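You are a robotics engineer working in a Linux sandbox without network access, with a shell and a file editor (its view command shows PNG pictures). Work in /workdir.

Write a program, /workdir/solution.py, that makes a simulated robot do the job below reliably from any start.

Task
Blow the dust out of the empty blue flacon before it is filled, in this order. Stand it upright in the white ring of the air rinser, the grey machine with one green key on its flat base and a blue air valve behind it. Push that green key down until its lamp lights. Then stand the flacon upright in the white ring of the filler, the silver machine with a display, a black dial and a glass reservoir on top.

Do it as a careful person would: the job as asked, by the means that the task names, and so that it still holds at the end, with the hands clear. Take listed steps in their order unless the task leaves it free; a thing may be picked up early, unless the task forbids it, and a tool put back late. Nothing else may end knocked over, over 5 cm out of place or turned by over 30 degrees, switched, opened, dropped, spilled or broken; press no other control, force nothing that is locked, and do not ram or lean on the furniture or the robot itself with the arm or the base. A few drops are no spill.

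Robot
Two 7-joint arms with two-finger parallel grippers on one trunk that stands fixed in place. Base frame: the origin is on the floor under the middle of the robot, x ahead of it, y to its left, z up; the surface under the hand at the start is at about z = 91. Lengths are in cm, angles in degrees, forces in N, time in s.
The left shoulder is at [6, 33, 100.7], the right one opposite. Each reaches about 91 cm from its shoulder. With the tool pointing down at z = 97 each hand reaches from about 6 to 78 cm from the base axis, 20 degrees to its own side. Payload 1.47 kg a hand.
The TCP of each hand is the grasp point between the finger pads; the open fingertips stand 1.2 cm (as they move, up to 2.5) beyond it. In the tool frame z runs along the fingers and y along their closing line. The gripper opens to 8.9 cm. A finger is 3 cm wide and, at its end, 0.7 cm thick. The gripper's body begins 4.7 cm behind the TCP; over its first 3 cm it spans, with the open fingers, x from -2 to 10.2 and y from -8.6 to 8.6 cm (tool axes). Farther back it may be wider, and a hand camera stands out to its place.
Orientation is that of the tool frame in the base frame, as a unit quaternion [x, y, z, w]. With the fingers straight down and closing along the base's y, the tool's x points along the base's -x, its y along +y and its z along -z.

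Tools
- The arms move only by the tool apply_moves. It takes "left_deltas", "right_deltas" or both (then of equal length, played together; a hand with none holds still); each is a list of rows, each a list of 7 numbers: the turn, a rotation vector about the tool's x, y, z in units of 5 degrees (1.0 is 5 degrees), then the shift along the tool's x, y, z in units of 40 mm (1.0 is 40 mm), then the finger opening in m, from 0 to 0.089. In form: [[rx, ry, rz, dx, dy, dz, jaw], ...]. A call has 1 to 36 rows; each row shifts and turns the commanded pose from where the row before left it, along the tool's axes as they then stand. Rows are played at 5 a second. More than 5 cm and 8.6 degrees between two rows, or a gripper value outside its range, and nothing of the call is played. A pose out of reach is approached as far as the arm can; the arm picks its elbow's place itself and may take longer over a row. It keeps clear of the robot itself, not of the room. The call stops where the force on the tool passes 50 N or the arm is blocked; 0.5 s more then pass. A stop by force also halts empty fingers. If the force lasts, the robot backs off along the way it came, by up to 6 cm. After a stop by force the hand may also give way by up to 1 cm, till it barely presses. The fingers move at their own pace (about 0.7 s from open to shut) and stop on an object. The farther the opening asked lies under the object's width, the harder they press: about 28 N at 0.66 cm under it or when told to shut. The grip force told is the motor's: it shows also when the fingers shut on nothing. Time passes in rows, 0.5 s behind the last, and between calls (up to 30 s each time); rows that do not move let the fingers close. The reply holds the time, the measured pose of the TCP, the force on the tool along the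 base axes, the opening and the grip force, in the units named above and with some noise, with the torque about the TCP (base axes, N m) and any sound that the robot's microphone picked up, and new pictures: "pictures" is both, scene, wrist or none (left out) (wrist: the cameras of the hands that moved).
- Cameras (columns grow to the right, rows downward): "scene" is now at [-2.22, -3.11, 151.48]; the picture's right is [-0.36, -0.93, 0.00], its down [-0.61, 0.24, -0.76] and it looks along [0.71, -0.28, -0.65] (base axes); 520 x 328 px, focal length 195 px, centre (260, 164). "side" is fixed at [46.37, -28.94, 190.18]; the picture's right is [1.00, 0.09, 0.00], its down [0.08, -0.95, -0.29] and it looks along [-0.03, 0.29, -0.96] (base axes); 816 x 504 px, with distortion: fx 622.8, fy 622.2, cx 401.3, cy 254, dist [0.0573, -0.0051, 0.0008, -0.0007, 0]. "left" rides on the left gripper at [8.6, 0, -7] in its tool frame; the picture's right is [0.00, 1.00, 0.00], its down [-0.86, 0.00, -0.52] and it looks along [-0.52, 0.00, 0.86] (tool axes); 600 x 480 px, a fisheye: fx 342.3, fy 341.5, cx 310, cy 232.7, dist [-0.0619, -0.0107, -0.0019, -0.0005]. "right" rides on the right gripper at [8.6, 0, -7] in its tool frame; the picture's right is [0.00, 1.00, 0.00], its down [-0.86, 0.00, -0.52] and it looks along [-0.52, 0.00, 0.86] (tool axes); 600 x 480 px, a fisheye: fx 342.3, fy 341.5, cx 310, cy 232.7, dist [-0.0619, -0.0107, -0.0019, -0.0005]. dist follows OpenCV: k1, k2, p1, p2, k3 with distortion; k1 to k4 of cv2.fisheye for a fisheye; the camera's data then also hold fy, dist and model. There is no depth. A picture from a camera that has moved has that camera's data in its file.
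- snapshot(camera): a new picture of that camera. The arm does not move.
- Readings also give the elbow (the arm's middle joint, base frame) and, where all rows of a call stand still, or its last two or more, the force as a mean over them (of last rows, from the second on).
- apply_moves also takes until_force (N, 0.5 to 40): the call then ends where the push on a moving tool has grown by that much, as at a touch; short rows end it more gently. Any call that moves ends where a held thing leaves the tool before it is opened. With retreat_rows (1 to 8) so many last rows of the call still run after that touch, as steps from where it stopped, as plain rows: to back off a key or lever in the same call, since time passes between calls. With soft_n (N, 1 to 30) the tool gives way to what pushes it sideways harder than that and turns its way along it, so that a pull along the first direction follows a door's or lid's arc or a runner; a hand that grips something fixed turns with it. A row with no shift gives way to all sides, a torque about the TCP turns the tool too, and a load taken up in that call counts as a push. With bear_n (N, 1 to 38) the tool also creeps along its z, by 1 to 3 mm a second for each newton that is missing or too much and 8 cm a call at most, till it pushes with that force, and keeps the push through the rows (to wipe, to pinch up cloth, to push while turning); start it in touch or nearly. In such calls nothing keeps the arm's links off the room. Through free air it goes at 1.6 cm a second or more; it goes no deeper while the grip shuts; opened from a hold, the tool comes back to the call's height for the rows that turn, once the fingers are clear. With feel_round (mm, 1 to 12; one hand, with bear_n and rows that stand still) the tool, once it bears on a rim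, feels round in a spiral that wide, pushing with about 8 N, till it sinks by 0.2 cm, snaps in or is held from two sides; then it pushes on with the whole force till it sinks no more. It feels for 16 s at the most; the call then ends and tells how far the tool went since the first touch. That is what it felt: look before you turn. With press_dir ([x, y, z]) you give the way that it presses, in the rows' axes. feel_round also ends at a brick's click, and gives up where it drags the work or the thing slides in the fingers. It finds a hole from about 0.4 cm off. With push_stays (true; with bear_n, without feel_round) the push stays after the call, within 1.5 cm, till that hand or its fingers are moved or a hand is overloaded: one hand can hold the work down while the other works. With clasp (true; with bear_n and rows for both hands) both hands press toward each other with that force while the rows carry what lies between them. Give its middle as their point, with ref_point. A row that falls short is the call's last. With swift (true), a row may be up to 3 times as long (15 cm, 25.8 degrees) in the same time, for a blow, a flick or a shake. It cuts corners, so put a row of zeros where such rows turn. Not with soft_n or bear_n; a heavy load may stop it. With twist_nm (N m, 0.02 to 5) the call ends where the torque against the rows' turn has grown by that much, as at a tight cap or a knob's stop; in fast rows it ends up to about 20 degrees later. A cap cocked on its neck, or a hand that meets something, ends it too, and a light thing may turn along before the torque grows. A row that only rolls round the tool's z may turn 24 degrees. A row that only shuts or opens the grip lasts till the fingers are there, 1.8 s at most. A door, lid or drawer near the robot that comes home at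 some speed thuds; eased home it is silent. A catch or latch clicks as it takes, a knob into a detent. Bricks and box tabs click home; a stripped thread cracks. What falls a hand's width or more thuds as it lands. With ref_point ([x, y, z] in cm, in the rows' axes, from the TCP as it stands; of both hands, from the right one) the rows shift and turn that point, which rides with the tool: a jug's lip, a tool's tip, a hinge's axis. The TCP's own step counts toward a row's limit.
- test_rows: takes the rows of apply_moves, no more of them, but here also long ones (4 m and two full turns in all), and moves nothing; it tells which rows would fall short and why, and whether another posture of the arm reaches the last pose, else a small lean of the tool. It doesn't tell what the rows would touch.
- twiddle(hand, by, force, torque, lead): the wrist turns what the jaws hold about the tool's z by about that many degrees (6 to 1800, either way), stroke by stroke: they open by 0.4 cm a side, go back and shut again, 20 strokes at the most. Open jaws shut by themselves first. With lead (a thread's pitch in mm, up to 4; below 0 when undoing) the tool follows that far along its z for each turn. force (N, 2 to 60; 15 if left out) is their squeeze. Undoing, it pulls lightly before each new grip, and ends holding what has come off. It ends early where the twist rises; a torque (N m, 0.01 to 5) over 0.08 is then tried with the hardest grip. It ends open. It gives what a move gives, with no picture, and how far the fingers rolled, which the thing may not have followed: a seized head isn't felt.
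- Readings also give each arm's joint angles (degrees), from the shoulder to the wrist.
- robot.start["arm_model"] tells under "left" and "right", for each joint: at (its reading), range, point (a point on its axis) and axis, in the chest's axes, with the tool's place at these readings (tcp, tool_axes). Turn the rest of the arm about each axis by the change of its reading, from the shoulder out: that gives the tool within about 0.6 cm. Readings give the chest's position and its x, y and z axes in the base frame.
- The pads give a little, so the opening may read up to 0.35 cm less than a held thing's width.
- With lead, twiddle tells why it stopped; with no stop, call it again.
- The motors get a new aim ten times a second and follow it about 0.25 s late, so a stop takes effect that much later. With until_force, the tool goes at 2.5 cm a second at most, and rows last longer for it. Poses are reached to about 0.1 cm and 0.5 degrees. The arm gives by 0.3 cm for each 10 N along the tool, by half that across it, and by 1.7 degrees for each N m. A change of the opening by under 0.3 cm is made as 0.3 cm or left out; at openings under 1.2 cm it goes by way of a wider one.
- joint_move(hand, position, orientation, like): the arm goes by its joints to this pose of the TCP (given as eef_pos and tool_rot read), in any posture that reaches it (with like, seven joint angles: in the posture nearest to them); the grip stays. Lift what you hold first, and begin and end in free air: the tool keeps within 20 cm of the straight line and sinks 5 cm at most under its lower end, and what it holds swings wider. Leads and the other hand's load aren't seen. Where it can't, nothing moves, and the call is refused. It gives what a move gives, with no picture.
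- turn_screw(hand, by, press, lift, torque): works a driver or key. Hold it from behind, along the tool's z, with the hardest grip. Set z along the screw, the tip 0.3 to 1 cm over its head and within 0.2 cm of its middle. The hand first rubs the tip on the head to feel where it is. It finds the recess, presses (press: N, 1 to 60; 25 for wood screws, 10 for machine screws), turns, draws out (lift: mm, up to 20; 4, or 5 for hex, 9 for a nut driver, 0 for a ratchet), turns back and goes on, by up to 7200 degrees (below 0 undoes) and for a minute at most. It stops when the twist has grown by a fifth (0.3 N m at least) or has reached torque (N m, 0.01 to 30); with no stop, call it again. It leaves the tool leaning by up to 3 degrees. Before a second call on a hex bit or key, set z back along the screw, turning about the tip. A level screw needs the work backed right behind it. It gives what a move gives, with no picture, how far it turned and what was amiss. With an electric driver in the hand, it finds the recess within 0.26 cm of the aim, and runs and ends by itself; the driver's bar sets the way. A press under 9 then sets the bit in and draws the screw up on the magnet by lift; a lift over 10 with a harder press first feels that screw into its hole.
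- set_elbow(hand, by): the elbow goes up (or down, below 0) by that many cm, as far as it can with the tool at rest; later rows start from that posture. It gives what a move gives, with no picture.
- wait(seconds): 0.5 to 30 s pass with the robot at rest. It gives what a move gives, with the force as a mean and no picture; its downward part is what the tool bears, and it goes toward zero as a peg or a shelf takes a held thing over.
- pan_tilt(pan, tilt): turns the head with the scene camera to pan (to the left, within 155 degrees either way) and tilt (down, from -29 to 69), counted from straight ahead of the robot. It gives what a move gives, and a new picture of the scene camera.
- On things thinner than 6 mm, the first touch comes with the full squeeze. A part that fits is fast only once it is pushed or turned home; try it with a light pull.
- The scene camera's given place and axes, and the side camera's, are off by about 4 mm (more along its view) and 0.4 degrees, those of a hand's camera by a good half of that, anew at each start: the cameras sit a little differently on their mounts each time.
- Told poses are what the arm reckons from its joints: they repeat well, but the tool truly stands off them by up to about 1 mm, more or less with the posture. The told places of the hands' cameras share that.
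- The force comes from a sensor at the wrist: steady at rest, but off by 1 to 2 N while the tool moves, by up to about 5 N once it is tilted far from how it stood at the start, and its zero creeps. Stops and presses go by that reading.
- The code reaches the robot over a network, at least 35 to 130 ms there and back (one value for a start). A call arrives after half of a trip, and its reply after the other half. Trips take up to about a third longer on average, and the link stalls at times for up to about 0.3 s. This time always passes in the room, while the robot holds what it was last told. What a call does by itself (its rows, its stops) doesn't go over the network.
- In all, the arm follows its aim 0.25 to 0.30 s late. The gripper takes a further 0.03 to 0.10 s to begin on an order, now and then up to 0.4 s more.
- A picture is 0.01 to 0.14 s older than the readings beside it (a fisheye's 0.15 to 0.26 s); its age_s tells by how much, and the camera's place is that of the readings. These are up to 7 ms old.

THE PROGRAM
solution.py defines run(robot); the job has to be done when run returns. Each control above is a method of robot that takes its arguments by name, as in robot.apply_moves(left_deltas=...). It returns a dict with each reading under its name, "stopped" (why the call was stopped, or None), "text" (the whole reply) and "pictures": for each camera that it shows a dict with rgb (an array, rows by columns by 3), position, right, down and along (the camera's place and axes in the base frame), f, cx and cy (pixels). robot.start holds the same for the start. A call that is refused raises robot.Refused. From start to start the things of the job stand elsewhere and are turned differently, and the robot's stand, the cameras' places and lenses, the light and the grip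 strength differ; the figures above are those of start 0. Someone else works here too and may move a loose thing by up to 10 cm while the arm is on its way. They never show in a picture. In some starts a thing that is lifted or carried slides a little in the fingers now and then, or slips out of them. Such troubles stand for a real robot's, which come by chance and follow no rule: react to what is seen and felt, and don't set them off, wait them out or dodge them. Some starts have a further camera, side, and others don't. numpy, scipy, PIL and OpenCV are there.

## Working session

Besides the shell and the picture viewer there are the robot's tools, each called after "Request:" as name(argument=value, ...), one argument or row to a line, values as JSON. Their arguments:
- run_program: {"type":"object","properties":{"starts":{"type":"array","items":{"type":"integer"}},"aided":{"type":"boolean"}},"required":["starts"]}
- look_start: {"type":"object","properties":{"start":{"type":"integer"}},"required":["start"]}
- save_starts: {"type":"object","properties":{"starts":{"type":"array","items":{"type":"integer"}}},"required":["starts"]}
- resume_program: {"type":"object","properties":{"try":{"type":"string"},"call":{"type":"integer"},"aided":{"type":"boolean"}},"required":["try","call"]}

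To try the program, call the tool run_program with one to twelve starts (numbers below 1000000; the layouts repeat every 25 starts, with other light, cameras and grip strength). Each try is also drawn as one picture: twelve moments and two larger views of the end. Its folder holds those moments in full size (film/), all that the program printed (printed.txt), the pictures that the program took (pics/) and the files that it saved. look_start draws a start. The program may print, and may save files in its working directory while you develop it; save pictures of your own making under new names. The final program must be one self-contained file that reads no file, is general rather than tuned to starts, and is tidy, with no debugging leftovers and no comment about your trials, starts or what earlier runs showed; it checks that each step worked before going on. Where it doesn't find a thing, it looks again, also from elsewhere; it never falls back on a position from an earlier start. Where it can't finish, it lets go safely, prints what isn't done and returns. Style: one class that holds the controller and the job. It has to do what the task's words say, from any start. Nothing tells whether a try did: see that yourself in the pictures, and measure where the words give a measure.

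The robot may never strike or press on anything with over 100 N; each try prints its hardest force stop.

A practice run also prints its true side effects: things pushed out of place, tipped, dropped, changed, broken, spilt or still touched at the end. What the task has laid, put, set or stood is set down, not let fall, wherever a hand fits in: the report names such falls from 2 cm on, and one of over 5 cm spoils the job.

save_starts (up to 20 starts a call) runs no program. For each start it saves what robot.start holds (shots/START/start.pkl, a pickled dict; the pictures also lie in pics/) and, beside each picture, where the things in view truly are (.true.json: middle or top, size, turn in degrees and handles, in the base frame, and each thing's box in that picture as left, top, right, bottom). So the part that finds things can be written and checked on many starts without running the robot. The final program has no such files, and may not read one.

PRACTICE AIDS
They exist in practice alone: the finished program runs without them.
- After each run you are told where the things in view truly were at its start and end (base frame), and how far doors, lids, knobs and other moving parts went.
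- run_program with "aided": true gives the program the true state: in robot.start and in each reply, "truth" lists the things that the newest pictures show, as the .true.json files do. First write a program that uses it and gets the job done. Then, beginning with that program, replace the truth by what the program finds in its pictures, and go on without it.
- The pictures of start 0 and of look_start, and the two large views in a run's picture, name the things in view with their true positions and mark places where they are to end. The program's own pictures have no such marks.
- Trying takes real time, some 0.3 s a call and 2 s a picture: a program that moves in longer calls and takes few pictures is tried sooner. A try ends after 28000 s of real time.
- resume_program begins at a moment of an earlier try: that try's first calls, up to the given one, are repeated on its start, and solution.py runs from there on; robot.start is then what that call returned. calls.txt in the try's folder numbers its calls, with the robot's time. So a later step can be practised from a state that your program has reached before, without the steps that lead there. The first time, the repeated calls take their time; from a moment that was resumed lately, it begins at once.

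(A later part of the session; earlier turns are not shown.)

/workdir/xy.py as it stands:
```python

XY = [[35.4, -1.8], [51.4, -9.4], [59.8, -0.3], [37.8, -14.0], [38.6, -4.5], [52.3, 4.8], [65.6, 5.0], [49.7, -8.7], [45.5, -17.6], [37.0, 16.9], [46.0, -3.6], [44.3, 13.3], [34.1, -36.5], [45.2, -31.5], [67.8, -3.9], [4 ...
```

```bash
cd /workdir && wc -l main.py wrap.py xy.py && sed -n 1,330p main.py
```

```text
  914 main.py
   94 wrap.py
    2 xy.py
 1010 total
"""Stands the blue flacon in the air rinser, blows it out and stands it in the filler.

Lengths are in cm and angles in degrees. Poses are 4 x 4 matrices in the base frame; a flacon's pose has its
origin in the middle of the foot and z along its axis. The hand takes the flacon from the side, so that it
fits under the nozzles and the hand's camera keeps the whole flacon in view. Ring and held flacon are measured
by the same camera at the same attitude, so that an error in the camera's mount cancels.
"""
from itertools import product

import cv2
import numpy as np
from scipy import ndimage
from scipy.spatial.transform import Rotation

SIDES = {"left": 1, "right": -1}
UP = np.array([0.0, 0.0, 1.0])
TURNS = np.radians(np.arange(0, 360, 5))
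CIRCLE = np.c_[np.cos(TURNS), np.sin(TURNS), 0 * TURNS]

# Heights of the counter and of the machines' base plates; sizes of the rings and the flacon (radius, height).
COUNTER, PLATE = 91.0, 93.0
RING_INNER, RING_OUTER, RING_HEIGHT, KEY_HEIGHT = 2.45, 3.2, 1.0, 0.8
FLACON_BODY = [(1.85, 0.0), (2.17, 0.34), (2.17, 5.18), (1.85, 6.08), (1.12, 6.65)]
FLACON_NECK = [(1.12, 6.65), (1.12, 7.8)]
MIDDLE = 4.1

# Each machine as seen from the floor of its ring, x into the machine: its green key, and the room that it
# and its surroundings take up as boxes (x, y and z limits, corner radius), the base plate first.
KEYS = {"rinser": np.array([-5.5, -6.6, 0.4]), "filler": np.array([-3.6, -17.5, 2.8])}
LAMP = np.array([-5.5, 6.6, 0.15])
SHAPES = {
    "rinser": [
        (-10.0, 12.0, -10.0, 10.0, -2.0, 0.3, 0.0),
        (6.0, 11.0, -3.0, 3.0, 0.0, 19.0, 0.0),
        (-2.7, 11.0, -2.7, 2.7, 15.0, 19.0, 0.7),
        (-3.0, 3.0, -3.0, 3.0, 12.0, 15.0, 3.0),
        (11.0, 30.0, -2.0, 2.0, 15.0, 22.0, 0.0),
        (-6.8, -4.2, -7.9, -5.3, 0.0, 0.8, 1.3),
        (-29.5, 35.0, -190.0, 30.0, -93.0, -2.0, 0.0),
        (22.0, 60.0, -190.0, 30.0, -2.0, 60.0, 0.0),
    ],
    "filler": [
        (-9.0, 15.0, -21.0, 6.7, -2.0, 0.3, 0.0),
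        (5.3, 14.5, -20.0, 5.0, 0.0, 14.5, 0.0),
        (3.5, 6.0, -2.3, 2.3, 4.5, 13.5, 0.0),
        (-0.3, 5.0, -0.3, 0.3, 9.1, 13.8, 0.0),
        (-3.0, 6.0, -19.7, -5.3, 0.0, 11.0, 0.0),
        (-5.5, -3.0, -19.0, -8.0, 1.0, 6.5, 0.0),
        (-1.5, 2.0, -19.0, -17.0, 11.0, 14.5, 0.0),
        (5.5, 15.0, -19.0, -9.5, 14.0, 28.0, 4.7),
        (-17.0, 25.0, -90.0, -36.0, -2.0, 10.0, 0.0),
        (0.0, 25.0, -90.0, -21.0, -2.0, 22.0, 0.0),
    ],
}

# The grasp: the tool's lean from straight down, and where the TCP lies on the flacon.
LEAN, GRIP_HEIGHT, GRIP_AHEAD = 53.0, 5.0, 1.2
OPEN, NARROW, LOOSE, GRIP, SHUT = 0.089, 0.07, 0.058, 0.036, 0.0
# Ways up to a standing flacon, as stations (back, up) with a look at each.
FROM_ABOVE = [(7.0, 10.0), (2.5, 7.0), (1.5, 4.5), (0.7, 2.0), (0.0, 0.0)]
FROM_AHEAD = [(10.0, 8.0), (8.5, 4.0), (7.0, 0.8), (3.5, 0.4), (0.0, 0.0)]
RING_VIEW = (5.0, 7.0)
# The flacon is carried along a lane in front of the plates, halts on the plate, then passes between rim and nozzle.
LANE, PORCH, CARRY_HEIGHT = 13.5, 6.3, 1.5
PASS_HEIGHTS = {"rinser": 1.5, "filler": 1.16}
# Places for the hand's camera to search from (x, y outward, z, heading outward, lean), and for the idle hand.
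LOOKOUTS = [(34, 10, 122, 5, 28), (33, 10, 122, 5, 3), (32, 22, 122, 35, 22), (34, -4, 122, -15, 18)]
PARK = (24, 42, 125, 25, 0)
# A flacon that tilts more than this does not stand.
ASKEW = 9.0
ATTEMPTS = 14


def unit(vectors):
    return vectors / np.linalg.norm(vectors, axis=-1, keepdims=True)


def direction(heading):
    return np.array([np.cos(np.radians(heading)), np.sin(np.radians(heading)), 0.0])


def bearing(vector):
    return np.degrees(np.arctan2(vector[1], vector[0]))


def frame(position, heading=0.0, pitch=0.0):
    pose = np.eye(4)
    pose[:3, :3] = Rotation.from_euler("ZY", [heading, pitch], degrees=True).as_matrix()
    pose[:3, 3] = position
    return pose


def place(pose, points):
    return np.asarray(points) @ pose[:3, :3].T + pose[:3, 3]


def shifted(pose, by):
    return frame(by) @ pose


def halfways(start, goal):
    """The pose half way between two poses and, if they are turned far apart, that of the long way round too."""
    turn = Rotation.from_matrix(start[:3, :3].T @ goal[:3, :3]).as_rotvec()
    angle, poses = np.linalg.norm(turn), []
    for part in (0.5, 0.5 - np.pi / angle) if angle > 2.0 else (0.5,):
        poses.append(frame((start + goal)[:3, 3] / 2))
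        poses[-1][:3, :3] = start[:3, :3] @ Rotation.from_rotvec(part * turn).as_matrix()
    return poses


def tilt(pose):
    return np.degrees(np.arccos(np.clip(pose[2, 2], -1, 1)))


def station(foot, heading, back=0.0, up=0.0):
    """The tool's pose for a grasp of a flacon that stands at foot, drawn back and raised."""
    return frame(foot - (GRIP_AHEAD + back) * direction(heading) + (GRIP_HEIGHT + up) * UP, heading, 180 - LEAN)


def hand_spheres(opening):
    """The hand with its camera as spheres (x, y, z, radius) in the tool frame."""
    half = 50 * opening
    quarter = [
        (0.9, half + 0.4, 2.0, 0.5), (0.9, half + 0.65, 0.0, 0.65), (0.6, half + 1.0, -1.6, 0.8),
        (0.0, 3.4 + 0.85 * half, -3.2, 0.8), (0.0, 4.9 + 0.7 * half, -3.4 - 0.66 * half, 0.8),
        (1.5, 4.0, -5.4, 1.0), (1.5, 0.0, -5.4, 1.0), (0.0, 2.0, -9.0, 3.1), (0.0, 1.5, -12.5, 3.6),
    ]
    spheres = {(sx * x, sy * y, z, r) for x, y, z, r in quarter for sx in (1, -1) for sy in (1, -1)}
    spheres |= {(-5.4, y, z, 0.0) for y in (-1.6, -0.8, 0.0, 0.8, 1.6) for z in (-7.7, -9.5, -11.3)}
    spheres |= {(x, y, z, 0.0) for x, z in ((9.0, -6.4), (10.7, -8.1), (9.2, -9.6)) for y in (-1.3, 1.3)}
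    spheres |= {(6.0, 0.0, -9.8, 0.7), (0.0, 0.0, -17.0, 5.5), (0.0, 0.0, -23.0, 5.5)}
    return np.array(sorted(spheres))


def lens(picture, angle):
    """How far from the picture's centre, in focal lengths, a ray at this angle to the view falls."""
    if picture.get("model") == "fisheye":
        return angle * np.polyval([*picture["dist"][::-1], 1.0], angle ** 2)
    return np.tan(angle)


def camera_pose(picture):
    pose = frame(picture["position"])
    pose[:3, :3] = Rotation.from_matrix(np.c_[picture["right"], picture["down"], picture["along"]]).as_matrix()
    return pose


def sample(picture, layer, points):
    """A layer of the picture at a two-dimensional array of points; NaN outside the picture."""
    x, y, z = ((points - picture["position"]) @ picture[axis] for axis in ("right", "down", "along"))
    radius = np.hypot(x, y) + 1e-9
    angle = np.arctan2(radius, z)
    scale = np.where(angle < 1.3, lens(picture, angle), 20.0) / radius
    columns = picture["cx"] - 0.5 + picture["f"] * scale * x
    rows = picture["cy"] - 0.5 + picture.get("fy", picture["f"]) * scale * y
    return cv2.remap(picture[layer], np.float32(columns), np.float32(rows), cv2.INTER_LINEAR, borderValue=np.nan)


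def develop(picture):
    """Adds the layers that the searches work on: logarithmic brightness and white-balanced tints."""
    logs = np.log(cv2.GaussianBlur(picture["rgb"].astype(np.float32), (0, 0), 0.7) + 12)
    red, green, blue = logs.transpose(2, 0, 1)
    bright = green >= np.percentile(green, 60)
    cast = np.float32(np.percentile((blue - red)[bright], 70))
    neutral = bright & (np.abs(blue - red - cast) < 0.04)
    green, blue = green - np.median((green - red)[neutral]), blue - cast
    return {**picture, "light": logs.mean(2), "red": red.copy(), "green": green - np.maximum(red, blue),
            "blue": np.minimum(blue - red, 3 * (blue - green) + 0.15)}


def patches(picture, layer, threshold, height):
    """The patches of a tint, taken to lie at this height: the middle and the area of each."""
    _, _, stats, centres = cv2.connectedComponentsWithStats(np.uint8(picture[layer] > threshold))
    angles = np.linspace(0, 1.3, 200)
    for (column, row), pixels in zip(centres[1:], stats[1:, cv2.CC_STAT_AREA]):
        sideways = ((column + 0.5 - picture["cx"]) / picture["f"] * picture["right"] + 1e-9
                    + (row + 0.5 - picture["cy"]) / picture.get("fy", picture["f"]) * picture["down"])
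        angle = np.interp(np.linalg.norm(sideways), lens(picture, angles), angles)
        ray = np.cos(angle) * picture["along"] + np.sin(angle) * unit(sideways)
        distance = (height - picture["position"][2]) / min(ray[2], -1e-6)
        if pixels >= 6 and 5 < distance < 130:
            yield picture["position"] + distance * ray, pixels * (distance / picture["f"]) ** 2


def glow(picture, point):
    """The share of green tint in the picture round a point, which a lit lamp's halo raises."""
    offsets = np.stack(np.meshgrid(*[np.linspace(-2, 2, 60)] * 2), -1)
    return np.mean(sample(picture, "green", point + offsets @ [picture["right"], picture["down"]]) > 0.07)


def flacon_outline(eye):
    """Points on the flacon's outline as seen from the eye, and their outward normals, in the flacon's frame."""
    view = unit(4 * UP - eye)
    sideways = unit(np.cross(view, UP) + 1e-9)
    screen = np.array([sideways, np.cross(view, sideways)])

    def flat(rays):
        return np.float32(rays @ screen.T / (rays @ view)[:, None])

    parts = [np.concatenate([radius * CIRCLE + height * UP - eye for radius, height in profile])
             for profile in (FLACON_BODY, FLACON_NECK)]
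    hulls = [part[cv2.convexHull(flat(part), returnPoints=False).ravel()] for part in parts]
    points, normals = [], []
    for hull, other in zip(hulls, map(flat, hulls[::-1])):
        loop = np.r_[hull, hull[:1]]
        run = np.r_[0, np.cumsum(np.linalg.norm(np.diff(loop, axis=0), axis=1))]
        rays = np.stack([np.interp(np.arange(0, run[-1], 0.15), run, column) for column in loop.T], 1)
        outward = unit(np.cross(np.roll(rays, -1, 0) - np.roll(rays, 1, 0), rays))
        free = [cv2.pointPolygonTest(other, point, False) < 0 for point in flat(rays + 0.2 * outward).tolist()]
        points.append(rays[free] + eye)
        normals.append(outward[free])
    return np.concatenate(points), np.concatenate(normals)


def ring_outline(eye):
    """Points on both edges of a ring's top that a flacon in it can't hide, and the normals that lead off it."""
    points = np.r_[RING_OUTER * CIRCLE, RING_INNER * CIRCLE] + RING_HEIGHT * UP
    normals = unit(np.cross(np.cross(UP, np.r_[CIRCLE, -CIRCLE]), eye - points))
    sideways = unit(np.cross(UP, eye) + 1e-9)
    shown = (points @ np.cross(sideways, UP) > 0) | (np.abs(points @ sideways) > 2.5)
    return points[shown], normals[shown]


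def flacon_edges(picture, lines, pixel):
    """How much each point of lines across the outline looks like the outermost edge of blue glass."""
    def outward(values, by):
        return ndimage.shift(values, (0, -round(3 * by / pixel)), order=0, mode="nearest")

    slope = np.abs(ndimage.gaussian_filter1d(sample(picture, "light", lines), 1.5, order=1))
    edge = slope / (slope + 0.01)
    further = np.mean([outward(edge, count * pixel) for count in (3.0, 4.5, 6.0)], 0)
    blue = ndimage.gaussian_filter1d(sample(picture, "blue", lines), 3.0)
    inside, outside, beyond = (outward(blue, by) / 0.15 for by in (-0.15, 0.08, 0.25))
    return edge - 0.6 * further + 0.3 * np.tanh(inside - outside) - 0.25 * np.tanh(np.abs(outside - beyond))


def ring_edges(picture, lines, _):
    """How much each point of lines across the outline looks like the edge of a white face."""
    fall = -ndimage.gaussian_filter1d(sample(picture, "red", lines), 1.5, order=1)
    return fall / (np.abs(fall) + 0.033)


def fit_outline(picture, outline, edges, guess, leeway, hidden_below=-np.inf):
    """Moves an outline onto the picture's edges by a narrowing search; gives the pose and how well it fits.

    The leeway is the doubt along the guess's x, y and z, in its tilts about x and y (radians), and in how
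    much blur swells the outline.
    """
    random, pose, moved, leeway = np.random.default_rng(0), guess, np.zeros(6), np.array(leeway) + 1e-4
    for spread in (1.0, 0.3):
        eye = place(np.linalg.inv(pose), picture["position"])
        points, normals = outline(eye)
        shown = place(pose, points)[:, 2] > hidden_below
        points, normals = points[shown], normals[shown]
        pixel = np.linalg.norm(eye) / picture["f"]
        count = int(3 * (2 * spread * leeway[:3].max() + 0.4) / pixel) + 20
        lines = points[:, None] + np.arange(-count, count + 1)[:, None] * pixel / 3 * normals[:, None]
        response = np.nan_to_num(edges(picture, place(pose, lines), pixel))
        slopes = np.c_[normals, np.cross(points, normals)[:, :2], np.ones(len(points))].T * 3 / pixel
        change, root = np.zeros(6), np.diag(spread * leeway)
        for blur in (12.0, 9.0, 6.0, 3.0, 2.0, 1.0, 1.0, 1.0):
            trials = change + random.standard_normal((600, 6)) @ root.T
            columns = np.clip(trials @ slopes + count + 0.5, 0, 2 * count).astype(int)
            score = ndimage.gaussian_filter1d(response, blur * spread)[np.arange(len(points)), columns].mean(1)
            best = trials[np.argsort(0.002 * np.sum(((moved + trials) / leeway) ** 2, 1) - score)[:50]]
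            change, root = best.mean(0), np.linalg.cholesky(1.5 * np.cov(best.T) + 1e-12 * np.eye(6))
        moved = np.r_[moved[:5] + change[:5], 0.0]
        pose = guess @ frame(moved[:3])
        pose[:3, :3] = pose[:3, :3] @ Rotation.from_rotvec([*moved[3:5], 0.0]).as_matrix()
    return pose, score.max()


def find_rings(picture):
    """The floors of the white rings in a picture, the clearest first."""
    xs, ys = np.meshgrid(np.arange(25, 105, 0.25), np.arange(-65, 65, 0.25), indexing="ij")
    grid = np.stack([xs, ys, np.full_like(xs, PLATE + RING_HEIGHT)], -1)
    top = sample(picture, "red", grid)

    def around(radius):
        return np.array([np.roll(top, np.int32(np.round(-4 * radius * way[:2])), (0, 1)) for way in CIRCLE[::3]])

    contrast = np.sort(np.nan_to_num(around(2.8) - (around(1.7) + around(3.9)) / 2, nan=-1.0), 0)[4]
    peaks = (contrast == ndimage.maximum_filter(contrast, 25)) & (contrast > 0.03)
    guesses = grid[peaks][np.argsort(-contrast[peaks])[:5]] - RING_HEIGHT * UP
    fits = [fit_outline(picture, ring_outline, ring_edges, frame(guess), (0.3, 0.3, 0, 0, 0, 0.08)) for guess in guesses]
    return [pose[:3, 3] for pose, score in sorted(fits, key=lambda fit: -fit[1]) if score > 0.25]


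def find_machine(picture, name, seat):
    """The pose of the named machine if its green key lies by this ring, else None."""
    key = KEYS[name]
    offsets = [middle - seat for middle, area in patches(picture, "green", 0.15, seat[2] + key[2]) if 0.8 < area < 6]
    offsets = [offset for offset in offsets if abs(bearing(offset) - bearing(key)) < 45]
    misses = [abs(np.linalg.norm(offset) - np.linalg.norm(key)) for offset in offsets]
    if min(misses, default=np.inf) > 1.5:
        return None
    return frame(seat, bearing(offsets[np.argmin(misses)]) - bearing(key))


class Job:
    """The controller of the working arm, and the job that it does."""

    def __init__(self, robot):
        self.robot = robot
        self.now = robot.start
        self.arms = {hand: self.read_arm(hand) for hand in SIDES}
        self.hand, self.aim, self.jaw = None, None, OPEN
        self.machines = {}  # name: pose of the floor of its ring
        self.ring_headings = {}  # name: heading at which the working hand has measured the ring
        self.bystanders = []
        self.flacon = None  # its pose, where that is known
        self.holds = []  # its latest poses in the camera's frame, while it is held
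        self.grip_height = GRIP_HEIGHT  # how far over its foot it was gripped
        self.blown = False

    # Moving

    def pose(self, hand):
        pose = frame(self.now[hand + "_eef_pos"])
        pose[:3, :3] = Rotation.from_quat(self.now[hand + "_tool_rot"]).as_matrix()
        return pose

    def heading(self):
        return bearing(self.aim[:3, 1]) - 90

    def post(self, x, y, z, heading, lean):
        """A pose given with y and heading toward the working hand's own side."""
        return frame([x, SIDES[self.hand] * y, z], SIDES[self.hand] * heading, 180 - lean)

    def play(self, rows, **options):
```

```bash
cd /workdir && sed -n 330,640p main.py
```

```text
    def play(self, rows, **options):
        for first in range(0, len(rows), 36):
            self.now = self.robot.apply_moves(**{self.hand + "_deltas": rows[first:first + 36]}, **options)
            if self.now["stopped"]:
                self.aim = self.pose(self.hand)
                return False
        return True

    def try_move(self, *poses, step=4.0, **options):
        """Goes through the poses in straight lines, step cm a row; False if the move was stopped."""
        rows = []
        for pose in poses:
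            axes, shift = self.aim[:3, :3], pose[:3, 3] - self.aim[:3, 3]
            turn = Rotation.from_matrix(axes.T @ pose[:3, :3]).as_rotvec(degrees=True)
            count = int(max(np.linalg.norm(shift) / step, np.linalg.norm(turn) / min(7.0, 2.5 * step))) + 1
            for part in np.arange(count) / count:
                turned = axes @ Rotation.from_rotvec(turn * part, degrees=True).as_matrix()
                rows.append([*(turn / count / 5).tolist(), *(shift @ turned / count / 4).tolist(), self.jaw])
            self.aim = pose
        return self.play(rows + [[0.0] * 6 + [self.jaw]], **options)

    def move(self, *poses, **options):
        if not self.try_move(*poses, **options):
            raise RuntimeError(f"a move was stopped ({self.now['stopped']})")
        if np.linalg.norm(self.pose(self.hand)[:3, 3] - self.aim[:3, 3]) > 1.0:
            self.aim = self.pose(self.hand)
            raise RuntimeError("a move fell short")

    def set_jaw(self, opening):
        self.jaw = opening
        self.play([[0.0] * 6 + [opening]] * 2)

    def go(self, goal):
        """Takes the empty hand to a pose, directly or by a detour."""
        detours = [np.array([-back, 0.0, lift]) for back, lift in ((0, 0), (0, 6), (8, 0), (8, 6), (16, 0), (14, 12))]
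        routes = [[shifted(self.aim, by), shifted(halfway, by), shifted(goal, by), goal]
                  for by in detours for halfway in halfways(self.aim, goal)]
        self.move(*routes[self.choose(routes, [self.jaw] * 4, self.obstacles(self.flacon))])

    def use(self, hand):
        """Parks the other hand and makes this one the working hand."""
        for self.hand in sorted(SIDES, key=lambda name: name == hand):
            self.aim, self.jaw = self.pose(self.hand), OPEN
            self.go(self.post(*(LOOKOUTS[0] if self.hand == hand else PARK)))
        self.ring_headings = {}

    # Rehearsing moves on a model of the arm

    def read_arm(self, hand):
        model, chest, axes = self.now["arm_model"][hand], self.now["chest position"], np.array(self.now["chest axes"])
        return {
            "at": np.radians(model["at"]),
            "range": np.radians(model["range"]).T,
            "point": np.array(model["point"]) @ axes + chest,
            "axis": unit(np.array(model["axis"]) @ axes),
            "tcp": np.array(model["tcp"]) @ axes + chest,
            "tool": Rotation.from_matrix((np.array(model["tool_axes"]) @ axes).T).as_matrix(),
        }

    def chain(self, hand, joints):
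        """For each set of joint angles: the TCP, the tool's axes, and a point and the axis of each joint."""
        arm = self.arms[hand]
        turns = Rotation.from_rotvec(((joints - arm["at"])[..., None] * arm["axis"]).reshape(-1, 3))
        turns = turns.as_matrix().reshape(-1, 7, 3, 3)
        turn, shift, points, axes = np.tile(np.eye(3), (len(joints), 1, 1)), np.zeros((len(joints), 3)), [], []
        for index in range(7):
            points.append(turn @ arm["point"][index] + shift)
            axes.append(turn @ arm["axis"][index])
            turn = turn @ turns[:, index]
            shift = points[-1] - turn @ arm["point"][index]
        return turn @ arm["tcp"] + shift, turn @ arm["tool"], np.stack(points, 1), np.stack(axes, 1)

    def spheres(self, hand, joints, opening):
        """Elbow, forearm and hand as spheres: their centres for each set of joint angles, and their radii."""
        tcp, tool, points, axes = self.chain(hand, joints)
        elbow, wrist, forearm = points[:, 3], points[:, 4], axes[:, 4]
        corner = wrist + forearm * np.sum((elbow - wrist) * forearm, 1, keepdims=True)
        links = np.stack([elbow] + [corner + (wrist - corner) * part for part in np.linspace(0, 1, 5)], 1)
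        shape = hand_spheres(opening)
        centres = np.concatenate([links, tcp[:, None] + shape[:, :3] @ tool.transpose(0, 2, 1)], 1)
        return centres, np.r_[9.0, [7.0] * 5, shape[:, 3]]

    def obstacles(self, flacon=None):
        """What the working arm keeps clear of, as boxes: middle, half sizes, corner radius and heading."""
        blocks = [[*(foot + 5 * UP), 3.0, 3.0, 5.0, 3.0, 0.0] for foot in self.bystanders]
        if flacon is not None:
            blocks += [[*place(flacon, height * UP), 2.3, 2.3, 2.2, 2.3, 0.0] for height in (2.2, 5.6)]
        for name, seen in self.machines.items():
            machine = shifted(seen, (PLATE - seen[2, 3]) * UP)
            for *limits, radius in SHAPES[name]:
                low, high = np.reshape(limits, (3, 2)).T
                blocks.append([*place(machine, (low + high) / 2), *(high - low) / 2, radius, bearing(machine[:3, 0])])
        blocks += [[*(arm["point"][0] - 20 * UP), 7.0, 7.0, 27.0, 7.0, 0.0] for arm in self.arms.values()]
        other = next(hand for hand in SIDES if hand != self.hand)
        centres, radii = self.spheres(other, np.radians([self.now[other + "_joint angles"]]), OPEN)
        blocks += [[*centre, *[radius] * 4, 0.0] for centre, radius in zip(centres[0], radii) if radius > 3]
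        return np.array(blocks)

    def clearance(self, joints, opening, blocks):
        centres, radii = self.spheres(self.hand, joints, opening)
        x, y, z = np.float32(centres[:, :, None] - blocks[:, :3]).transpose(3, 0, 1, 2)
        half_x, half_y, half_z, corner, heading = np.float32(blocks[:, 3:]).T
        cos, sin = np.cos(np.radians(heading)), np.sin(np.radians(heading))
        along, aside = np.abs(x * cos + y * sin) - half_x + corner, np.abs(y * cos - x * sin) - half_y + corner
        flat, high = np.hypot(np.maximum(along, 0), np.maximum(aside, 0)) - corner, np.abs(z) - half_z
        gap = np.hypot(np.maximum(flat, 0), np.maximum(high, 0)) + np.minimum(np.maximum(flat, high), 0)
        return (gap.min(2) - radii).min(1)

    def rehearse(self, routes, openings, blocks):
        """For each route: the least room round the arm, its strain near a limit, and how far its joints turn."""
        low, high = self.arms[self.hand]["range"]
        joints = np.tile(np.radians(self.now[self.hand + "_joint angles"]), (len(routes), 1))
        here = np.tile(self.aim, (len(routes), 1, 1))
        room, strain, travel = np.full(len(routes), np.inf), np.zeros(len(routes)), np.zeros(len(routes))
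        for goal, opening in zip(np.swapaxes(routes, 0, 1), openings):
            shift = goal[:, :3, 3] - here[:, :3, 3]
            turn = Rotation.from_matrix(here[:, :3, :3].transpose(0, 2, 1) @ goal[:, :3, :3]).as_rotvec()
            count = int(max(np.linalg.norm(shift, axis=1).max() / 2.5, np.linalg.norm(turn, axis=1).max() / 0.1)) + 1
            for part in np.arange(1, count + 1) / count:
                wanted = here[:, :3, :3] @ Rotation.from_rotvec(turn * part).as_matrix()
                for _ in range(3):
                    tcp, tool, points, axes = self.chain(self.hand, joints)
                    twist = Rotation.from_matrix(wanted @ tool.transpose(0, 2, 1)).as_rotvec()
                    error = np.c_[here[:, :3, 3] + shift * part - tcp, 30 * twist]
                    jacobian = np.concatenate([np.cross(axes, tcp[:, None] - points), 30 * axes], 2)
                    gram = jacobian.transpose(0, 2, 1) @ jacobian + 0.2 * np.eye(6)
                    change = np.clip((jacobian @ np.linalg.solve(gram, error[..., None]))[..., 0], -0.3, 0.3)
                    joints = np.clip(joints + change, low, high)
                    travel += np.linalg.norm(change, axis=1)
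                room = np.minimum(room, self.clearance(joints, opening, blocks))
                room = np.where(np.linalg.norm(error, axis=1) > 0.15, np.minimum(room, -5.0), room)
                to_limit = np.degrees(np.minimum(joints - low, high - joints).min(1))
                span = np.linalg.norm(points[:, 4] - points[:, 0], axis=1)
                strain = np.maximum.reduce([strain, (20 - to_limit) / 18, (span - 60) / 4, (32 - span) / 10])
            here = goal
        return room, strain, travel

    def choose(self, routes, openings, blocks, drawbacks=0.0):
        """The index of the roomiest and easiest route."""
        room, strain, travel = self.rehearse(routes, openings, blocks)
        best = np.argmin(20 * (room < 0.1) - 3 * np.minimum(room, 1.2) + 2 * strain ** 2 + 0.1 * travel + drawbacks)
        if room[best] < -0.3:
            raise LookupError("the arm finds no free way")
        return best

    # Seeing

    def look(self, camera=None):
        camera = camera or self.hand
        return develop(self.robot.snapshot(camera=camera)["pictures"][camera])

    def level(self, point, margin=1.0):
        """The height of the surface under a point, or of a base plate within the margin."""
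        for name, machine in self.machines.items():
            x, y, _ = place(np.linalg.inv(machine), point)
            x0, x1, y0, y1 = SHAPES[name][0][:4]
            if x0 - margin < x < x1 + margin and y0 - margin < y < y1 + margin:
                return PLATE
        return COUNTER

    def nearest_machine(self, point):
        return min(self.machines, key=lambda name: np.linalg.norm(self.machines[name][:3, 3] - point))

    def ring_near(self, point, reach):
        """The floor of a ring within reach of the point, or None."""
        seats = (machine[:3, 3] for machine in self.machines.values())
        return next((seat for seat in seats if np.linalg.norm((seat - point)[:2]) < reach), None)

    def fit_flacon(self, picture, guesses):
        """The flacon's pose near one of the guesses, each a pose and its leeway, or None; in doubt, it stands."""
        best, best_score = None, 0.42
        for guess, leeway in guesses:
            seat = self.ring_near(guess[:3, 3], 2.0)
            rim = -np.inf if seat is None else seat[2] + RING_HEIGHT + 0.05
            pose, score = fit_outline(picture, flacon_outline, flacon_edges, guess, (*leeway, 0), rim)
            score -= 0.08 * (tilt(guess) > ASKEW)
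            core = place(pose, 1.2 * CIRCLE[::6] + np.linspace(1.5, 5.5, 5)[:, None, None] * UP)
            if score > best_score and np.mean(sample(picture, "blue", core) > 0.12) > 0.6:
                best, best_score = pose, score
        return best

    def spot_flacon(self, picture):
        """The flacon's pose, standing or lying anywhere in the picture, or None."""
        def likeliest(height, attitudes):
            guesses = [frame(middle, *attitude) @ frame(-3.5 * UP) for level in (COUNTER, PLATE)
                       for middle, area in patches(picture, "blue", 0.17, level + height)
                       if 5 < area < 50 and self.level(middle) == level for attitude in attitudes]
            return sorted(guesses, key=contrast, reverse=True)[:3]

        def contrast(guess):
            points, normals = flacon_outline(place(np.linalg.inv(guess), picture["position"]))
            inside, outside = sample(picture, "blue", place(guess, [points - 0.6 * normals, points + 0.5 * normals]))
            return np.mean(np.nan_to_num(inside - outside))

        standing = likeliest(3.5, [(0, 0)]) + [frame(machine[:3, 3]) for machine in self.machines.values()]
        lying = likeliest(2.2, [(heading, 90) for heading in range(0, 360, 20)])
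        leaning = likeliest(3.7, [(heading, pitch) for heading in range(0, 360, 30) for pitch in (17, 45, 70)])
        return self.fit_flacon(picture, [(guess, (0.7, 0.7, 0.35, 0.06, 0.06)) for guess in standing]
                               + [(guess, (0.3, 0.7, 0.7, 0.15, 0.03)) for guess in lying]
                               + [(guess, (0.6, 0.6, 0.6, 0.15, 0.15)) for guess in leaning])

    def note_machines(self, picture):
        for seat in find_rings(picture):
            for name in SHAPES:
                if name not in self.machines and self.ring_near(seat, 15.0) is None:
                    machine = find_machine(picture, name, seat)
                    if machine is not None:
                        self.machines[name] = machine

    def note_bystanders(self, picture):
        """Notes the green flacons on the counter; green that is seen against a base plate is a key."""
        for middle, area in patches(picture, "green", 0.12, COUNTER + 5.5):
            ray = middle - picture["position"]
            if 2 < area < 30 and self.level(middle) == self.level(middle + ray * (PLATE - middle[2]) / ray[2]) == COUNTER:
                foot = middle - 5.5 * UP
                self.bystanders = [other for other in self.bystanders if np.linalg.norm(other - foot) > 4] + [foot]

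    def survey(self):
        """Looks from one place after another until both machines and the flacon are found."""
        self.flacon = None
        for lookout in LOOKOUTS:
            self.go(self.post(*lookout))
            for camera in (self.hand, "scene"):
                picture = self.look(camera)
                if len(self.machines) < 2:
                    self.note_machines(picture)
                if len(self.machines) == 2:
                    self.note_bystanders(picture)
                    self.flacon = self.spot_flacon(picture)
                    if self.flacon is not None:
                        seat = self.ring_near(place(self.flacon, MIDDLE * UP), 3.0)
                        self.flacon = self.flacon if seat is None or tilt(self.flacon) > ASKEW else frame(seat)
                        return
        raise RuntimeError("the flacon is not in sight" if len(self.machines) == 2 else "a machine is not in sight")

    def hover(self, pose):
        """Looks for the flacon from a pose near it."""
        self.go(pose)
        self.flacon = self.spot_flacon(self.look())
        if self.flacon is None:
            raise RuntimeError("the flacon is not where it was")

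    def measure_ring(self, name, heading):
        self.go(station(self.machines[name][:3, 3], heading, *RING_VIEW))
        picture = self.look()
        pose = self.machines[name]
        for doubt in (0.6, 0.3):
            pose, score = fit_outline(picture, ring_outline, ring_edges, pose, (doubt, doubt, doubt, 0, 0, 0.06))
        if score < 0.45 or abs(pose[2, 3] - PLATE) > 1.2:
            del self.machines[name]
            raise RuntimeError(f"the {name}'s ring is not where it was seen")
        self.machines[name] = frame(pose[:3, 3], bearing(pose[:3, 0]))
        self.ring_headings[name] = heading

    def foot(self):
        """The place on the surface under the flacon's middle; in a ring, the ring's middle."""
        middle = place(self.flacon, MIDDLE * UP)
        seat = self.ring_near(middle, 0.9)
        return np.r_[(middle if seat is None else seat)[:2], self.level(middle)]

    def measure_standing(self):
        """Measures the flacon anew where it was last seen."""
        guess = frame([*self.foot()[:2], self.flacon[2, 3]], self.heading())
        depth = 0.5 if self.ring_near(guess[:3, 3], 0.1) is None else 0.15
        self.flacon = self.fit_flacon(self.look(), [(guess, (depth, 0.4, 0.3, 0.03, 0.03))])
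        if self.flacon is None:
            raise RuntimeError("the flacon is not where it was")

    def stands_in(self, name):
        """Whether a new picture, or the one after it, shows the flacon upright on the floor of the ring."""
        seated = frame(self.machines[name][:3, 3], self.heading())
        for _ in range(2):
            pose = self.fit_flacon(self.look(), [(seated, (0.1, 0.3, 0.3, 0.03, 0.02))])
            if pose is not None:
                off = place(pose, MIDDLE * UP) - place(seated, MIDDLE * UP)
                if np.linalg.norm(off[:2]) < 0.8 and off[2] < 0.45 and tilt(pose) < ASKEW:
                    self.flacon = pose
                    return True
        return False

    def gripping(self):
        return self.jaw == GRIP and self.now[self.hand + "_opening"] > 100 * GRIP + 0.2

    def measure_hold(self):
        """Measures how the flacon sits in the fingers; looks that agree are averaged."""
        if not self.gripping():
            raise RuntimeError("the flacon has left the fingers")
        picture = self.look()
        camera = camera_pose(picture)
        expected = camera @ self.holds[-1]
        slid = [expected @ frame(-slide * UP) for slide in (0.0, 0.7, 1.4, 2.1)]
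        pose = self.fit_flacon(picture, [(guess, (0.35, 0.15, 0.35, 0.005, 0.05)) for guess in slid])
        if pose is None or tilt(pose) > ASKEW / 2:
            swings = [self.aim @ frame((0, 0, 0), 0, angle) @ np.linalg.inv(self.aim) for angle in range(-30, 31, 15)]
            guesses = [(swing @ guess, (0.5, 0.15, 0.5, 0.005, 0.12)) for swing in swings for guess in slid[::2]]
            pose = self.fit_flacon(picture, guesses)
        if pose is None:
            raise RuntimeError("the flacon is not seen in the fingers")
        forward, _, upward = np.abs(place(np.linalg.inv(expected), pose[:3, 3]))
        self.holds = (self.holds if upward < 0.12 and forward < 0.3 else []) + [np.linalg.inv(camera) @ pose]
        self.flacon = camera @ np.mean(self.holds, 0)

    def pitch(self):
        """How far the flacon leans away from the hand."""
        return np.degrees(np.arcsin(self.flacon[:3, 2] @ direction(self.heading())))

    def check_hold(self):
        self.measure_hold()
        if self.aim[2, 3] - self.flacon[2, 3] > self.grip_height + 1.1 or abs(self.pitch()) > ASKEW:
            raise RuntimeError("the flacon has slid in the fingers")
```

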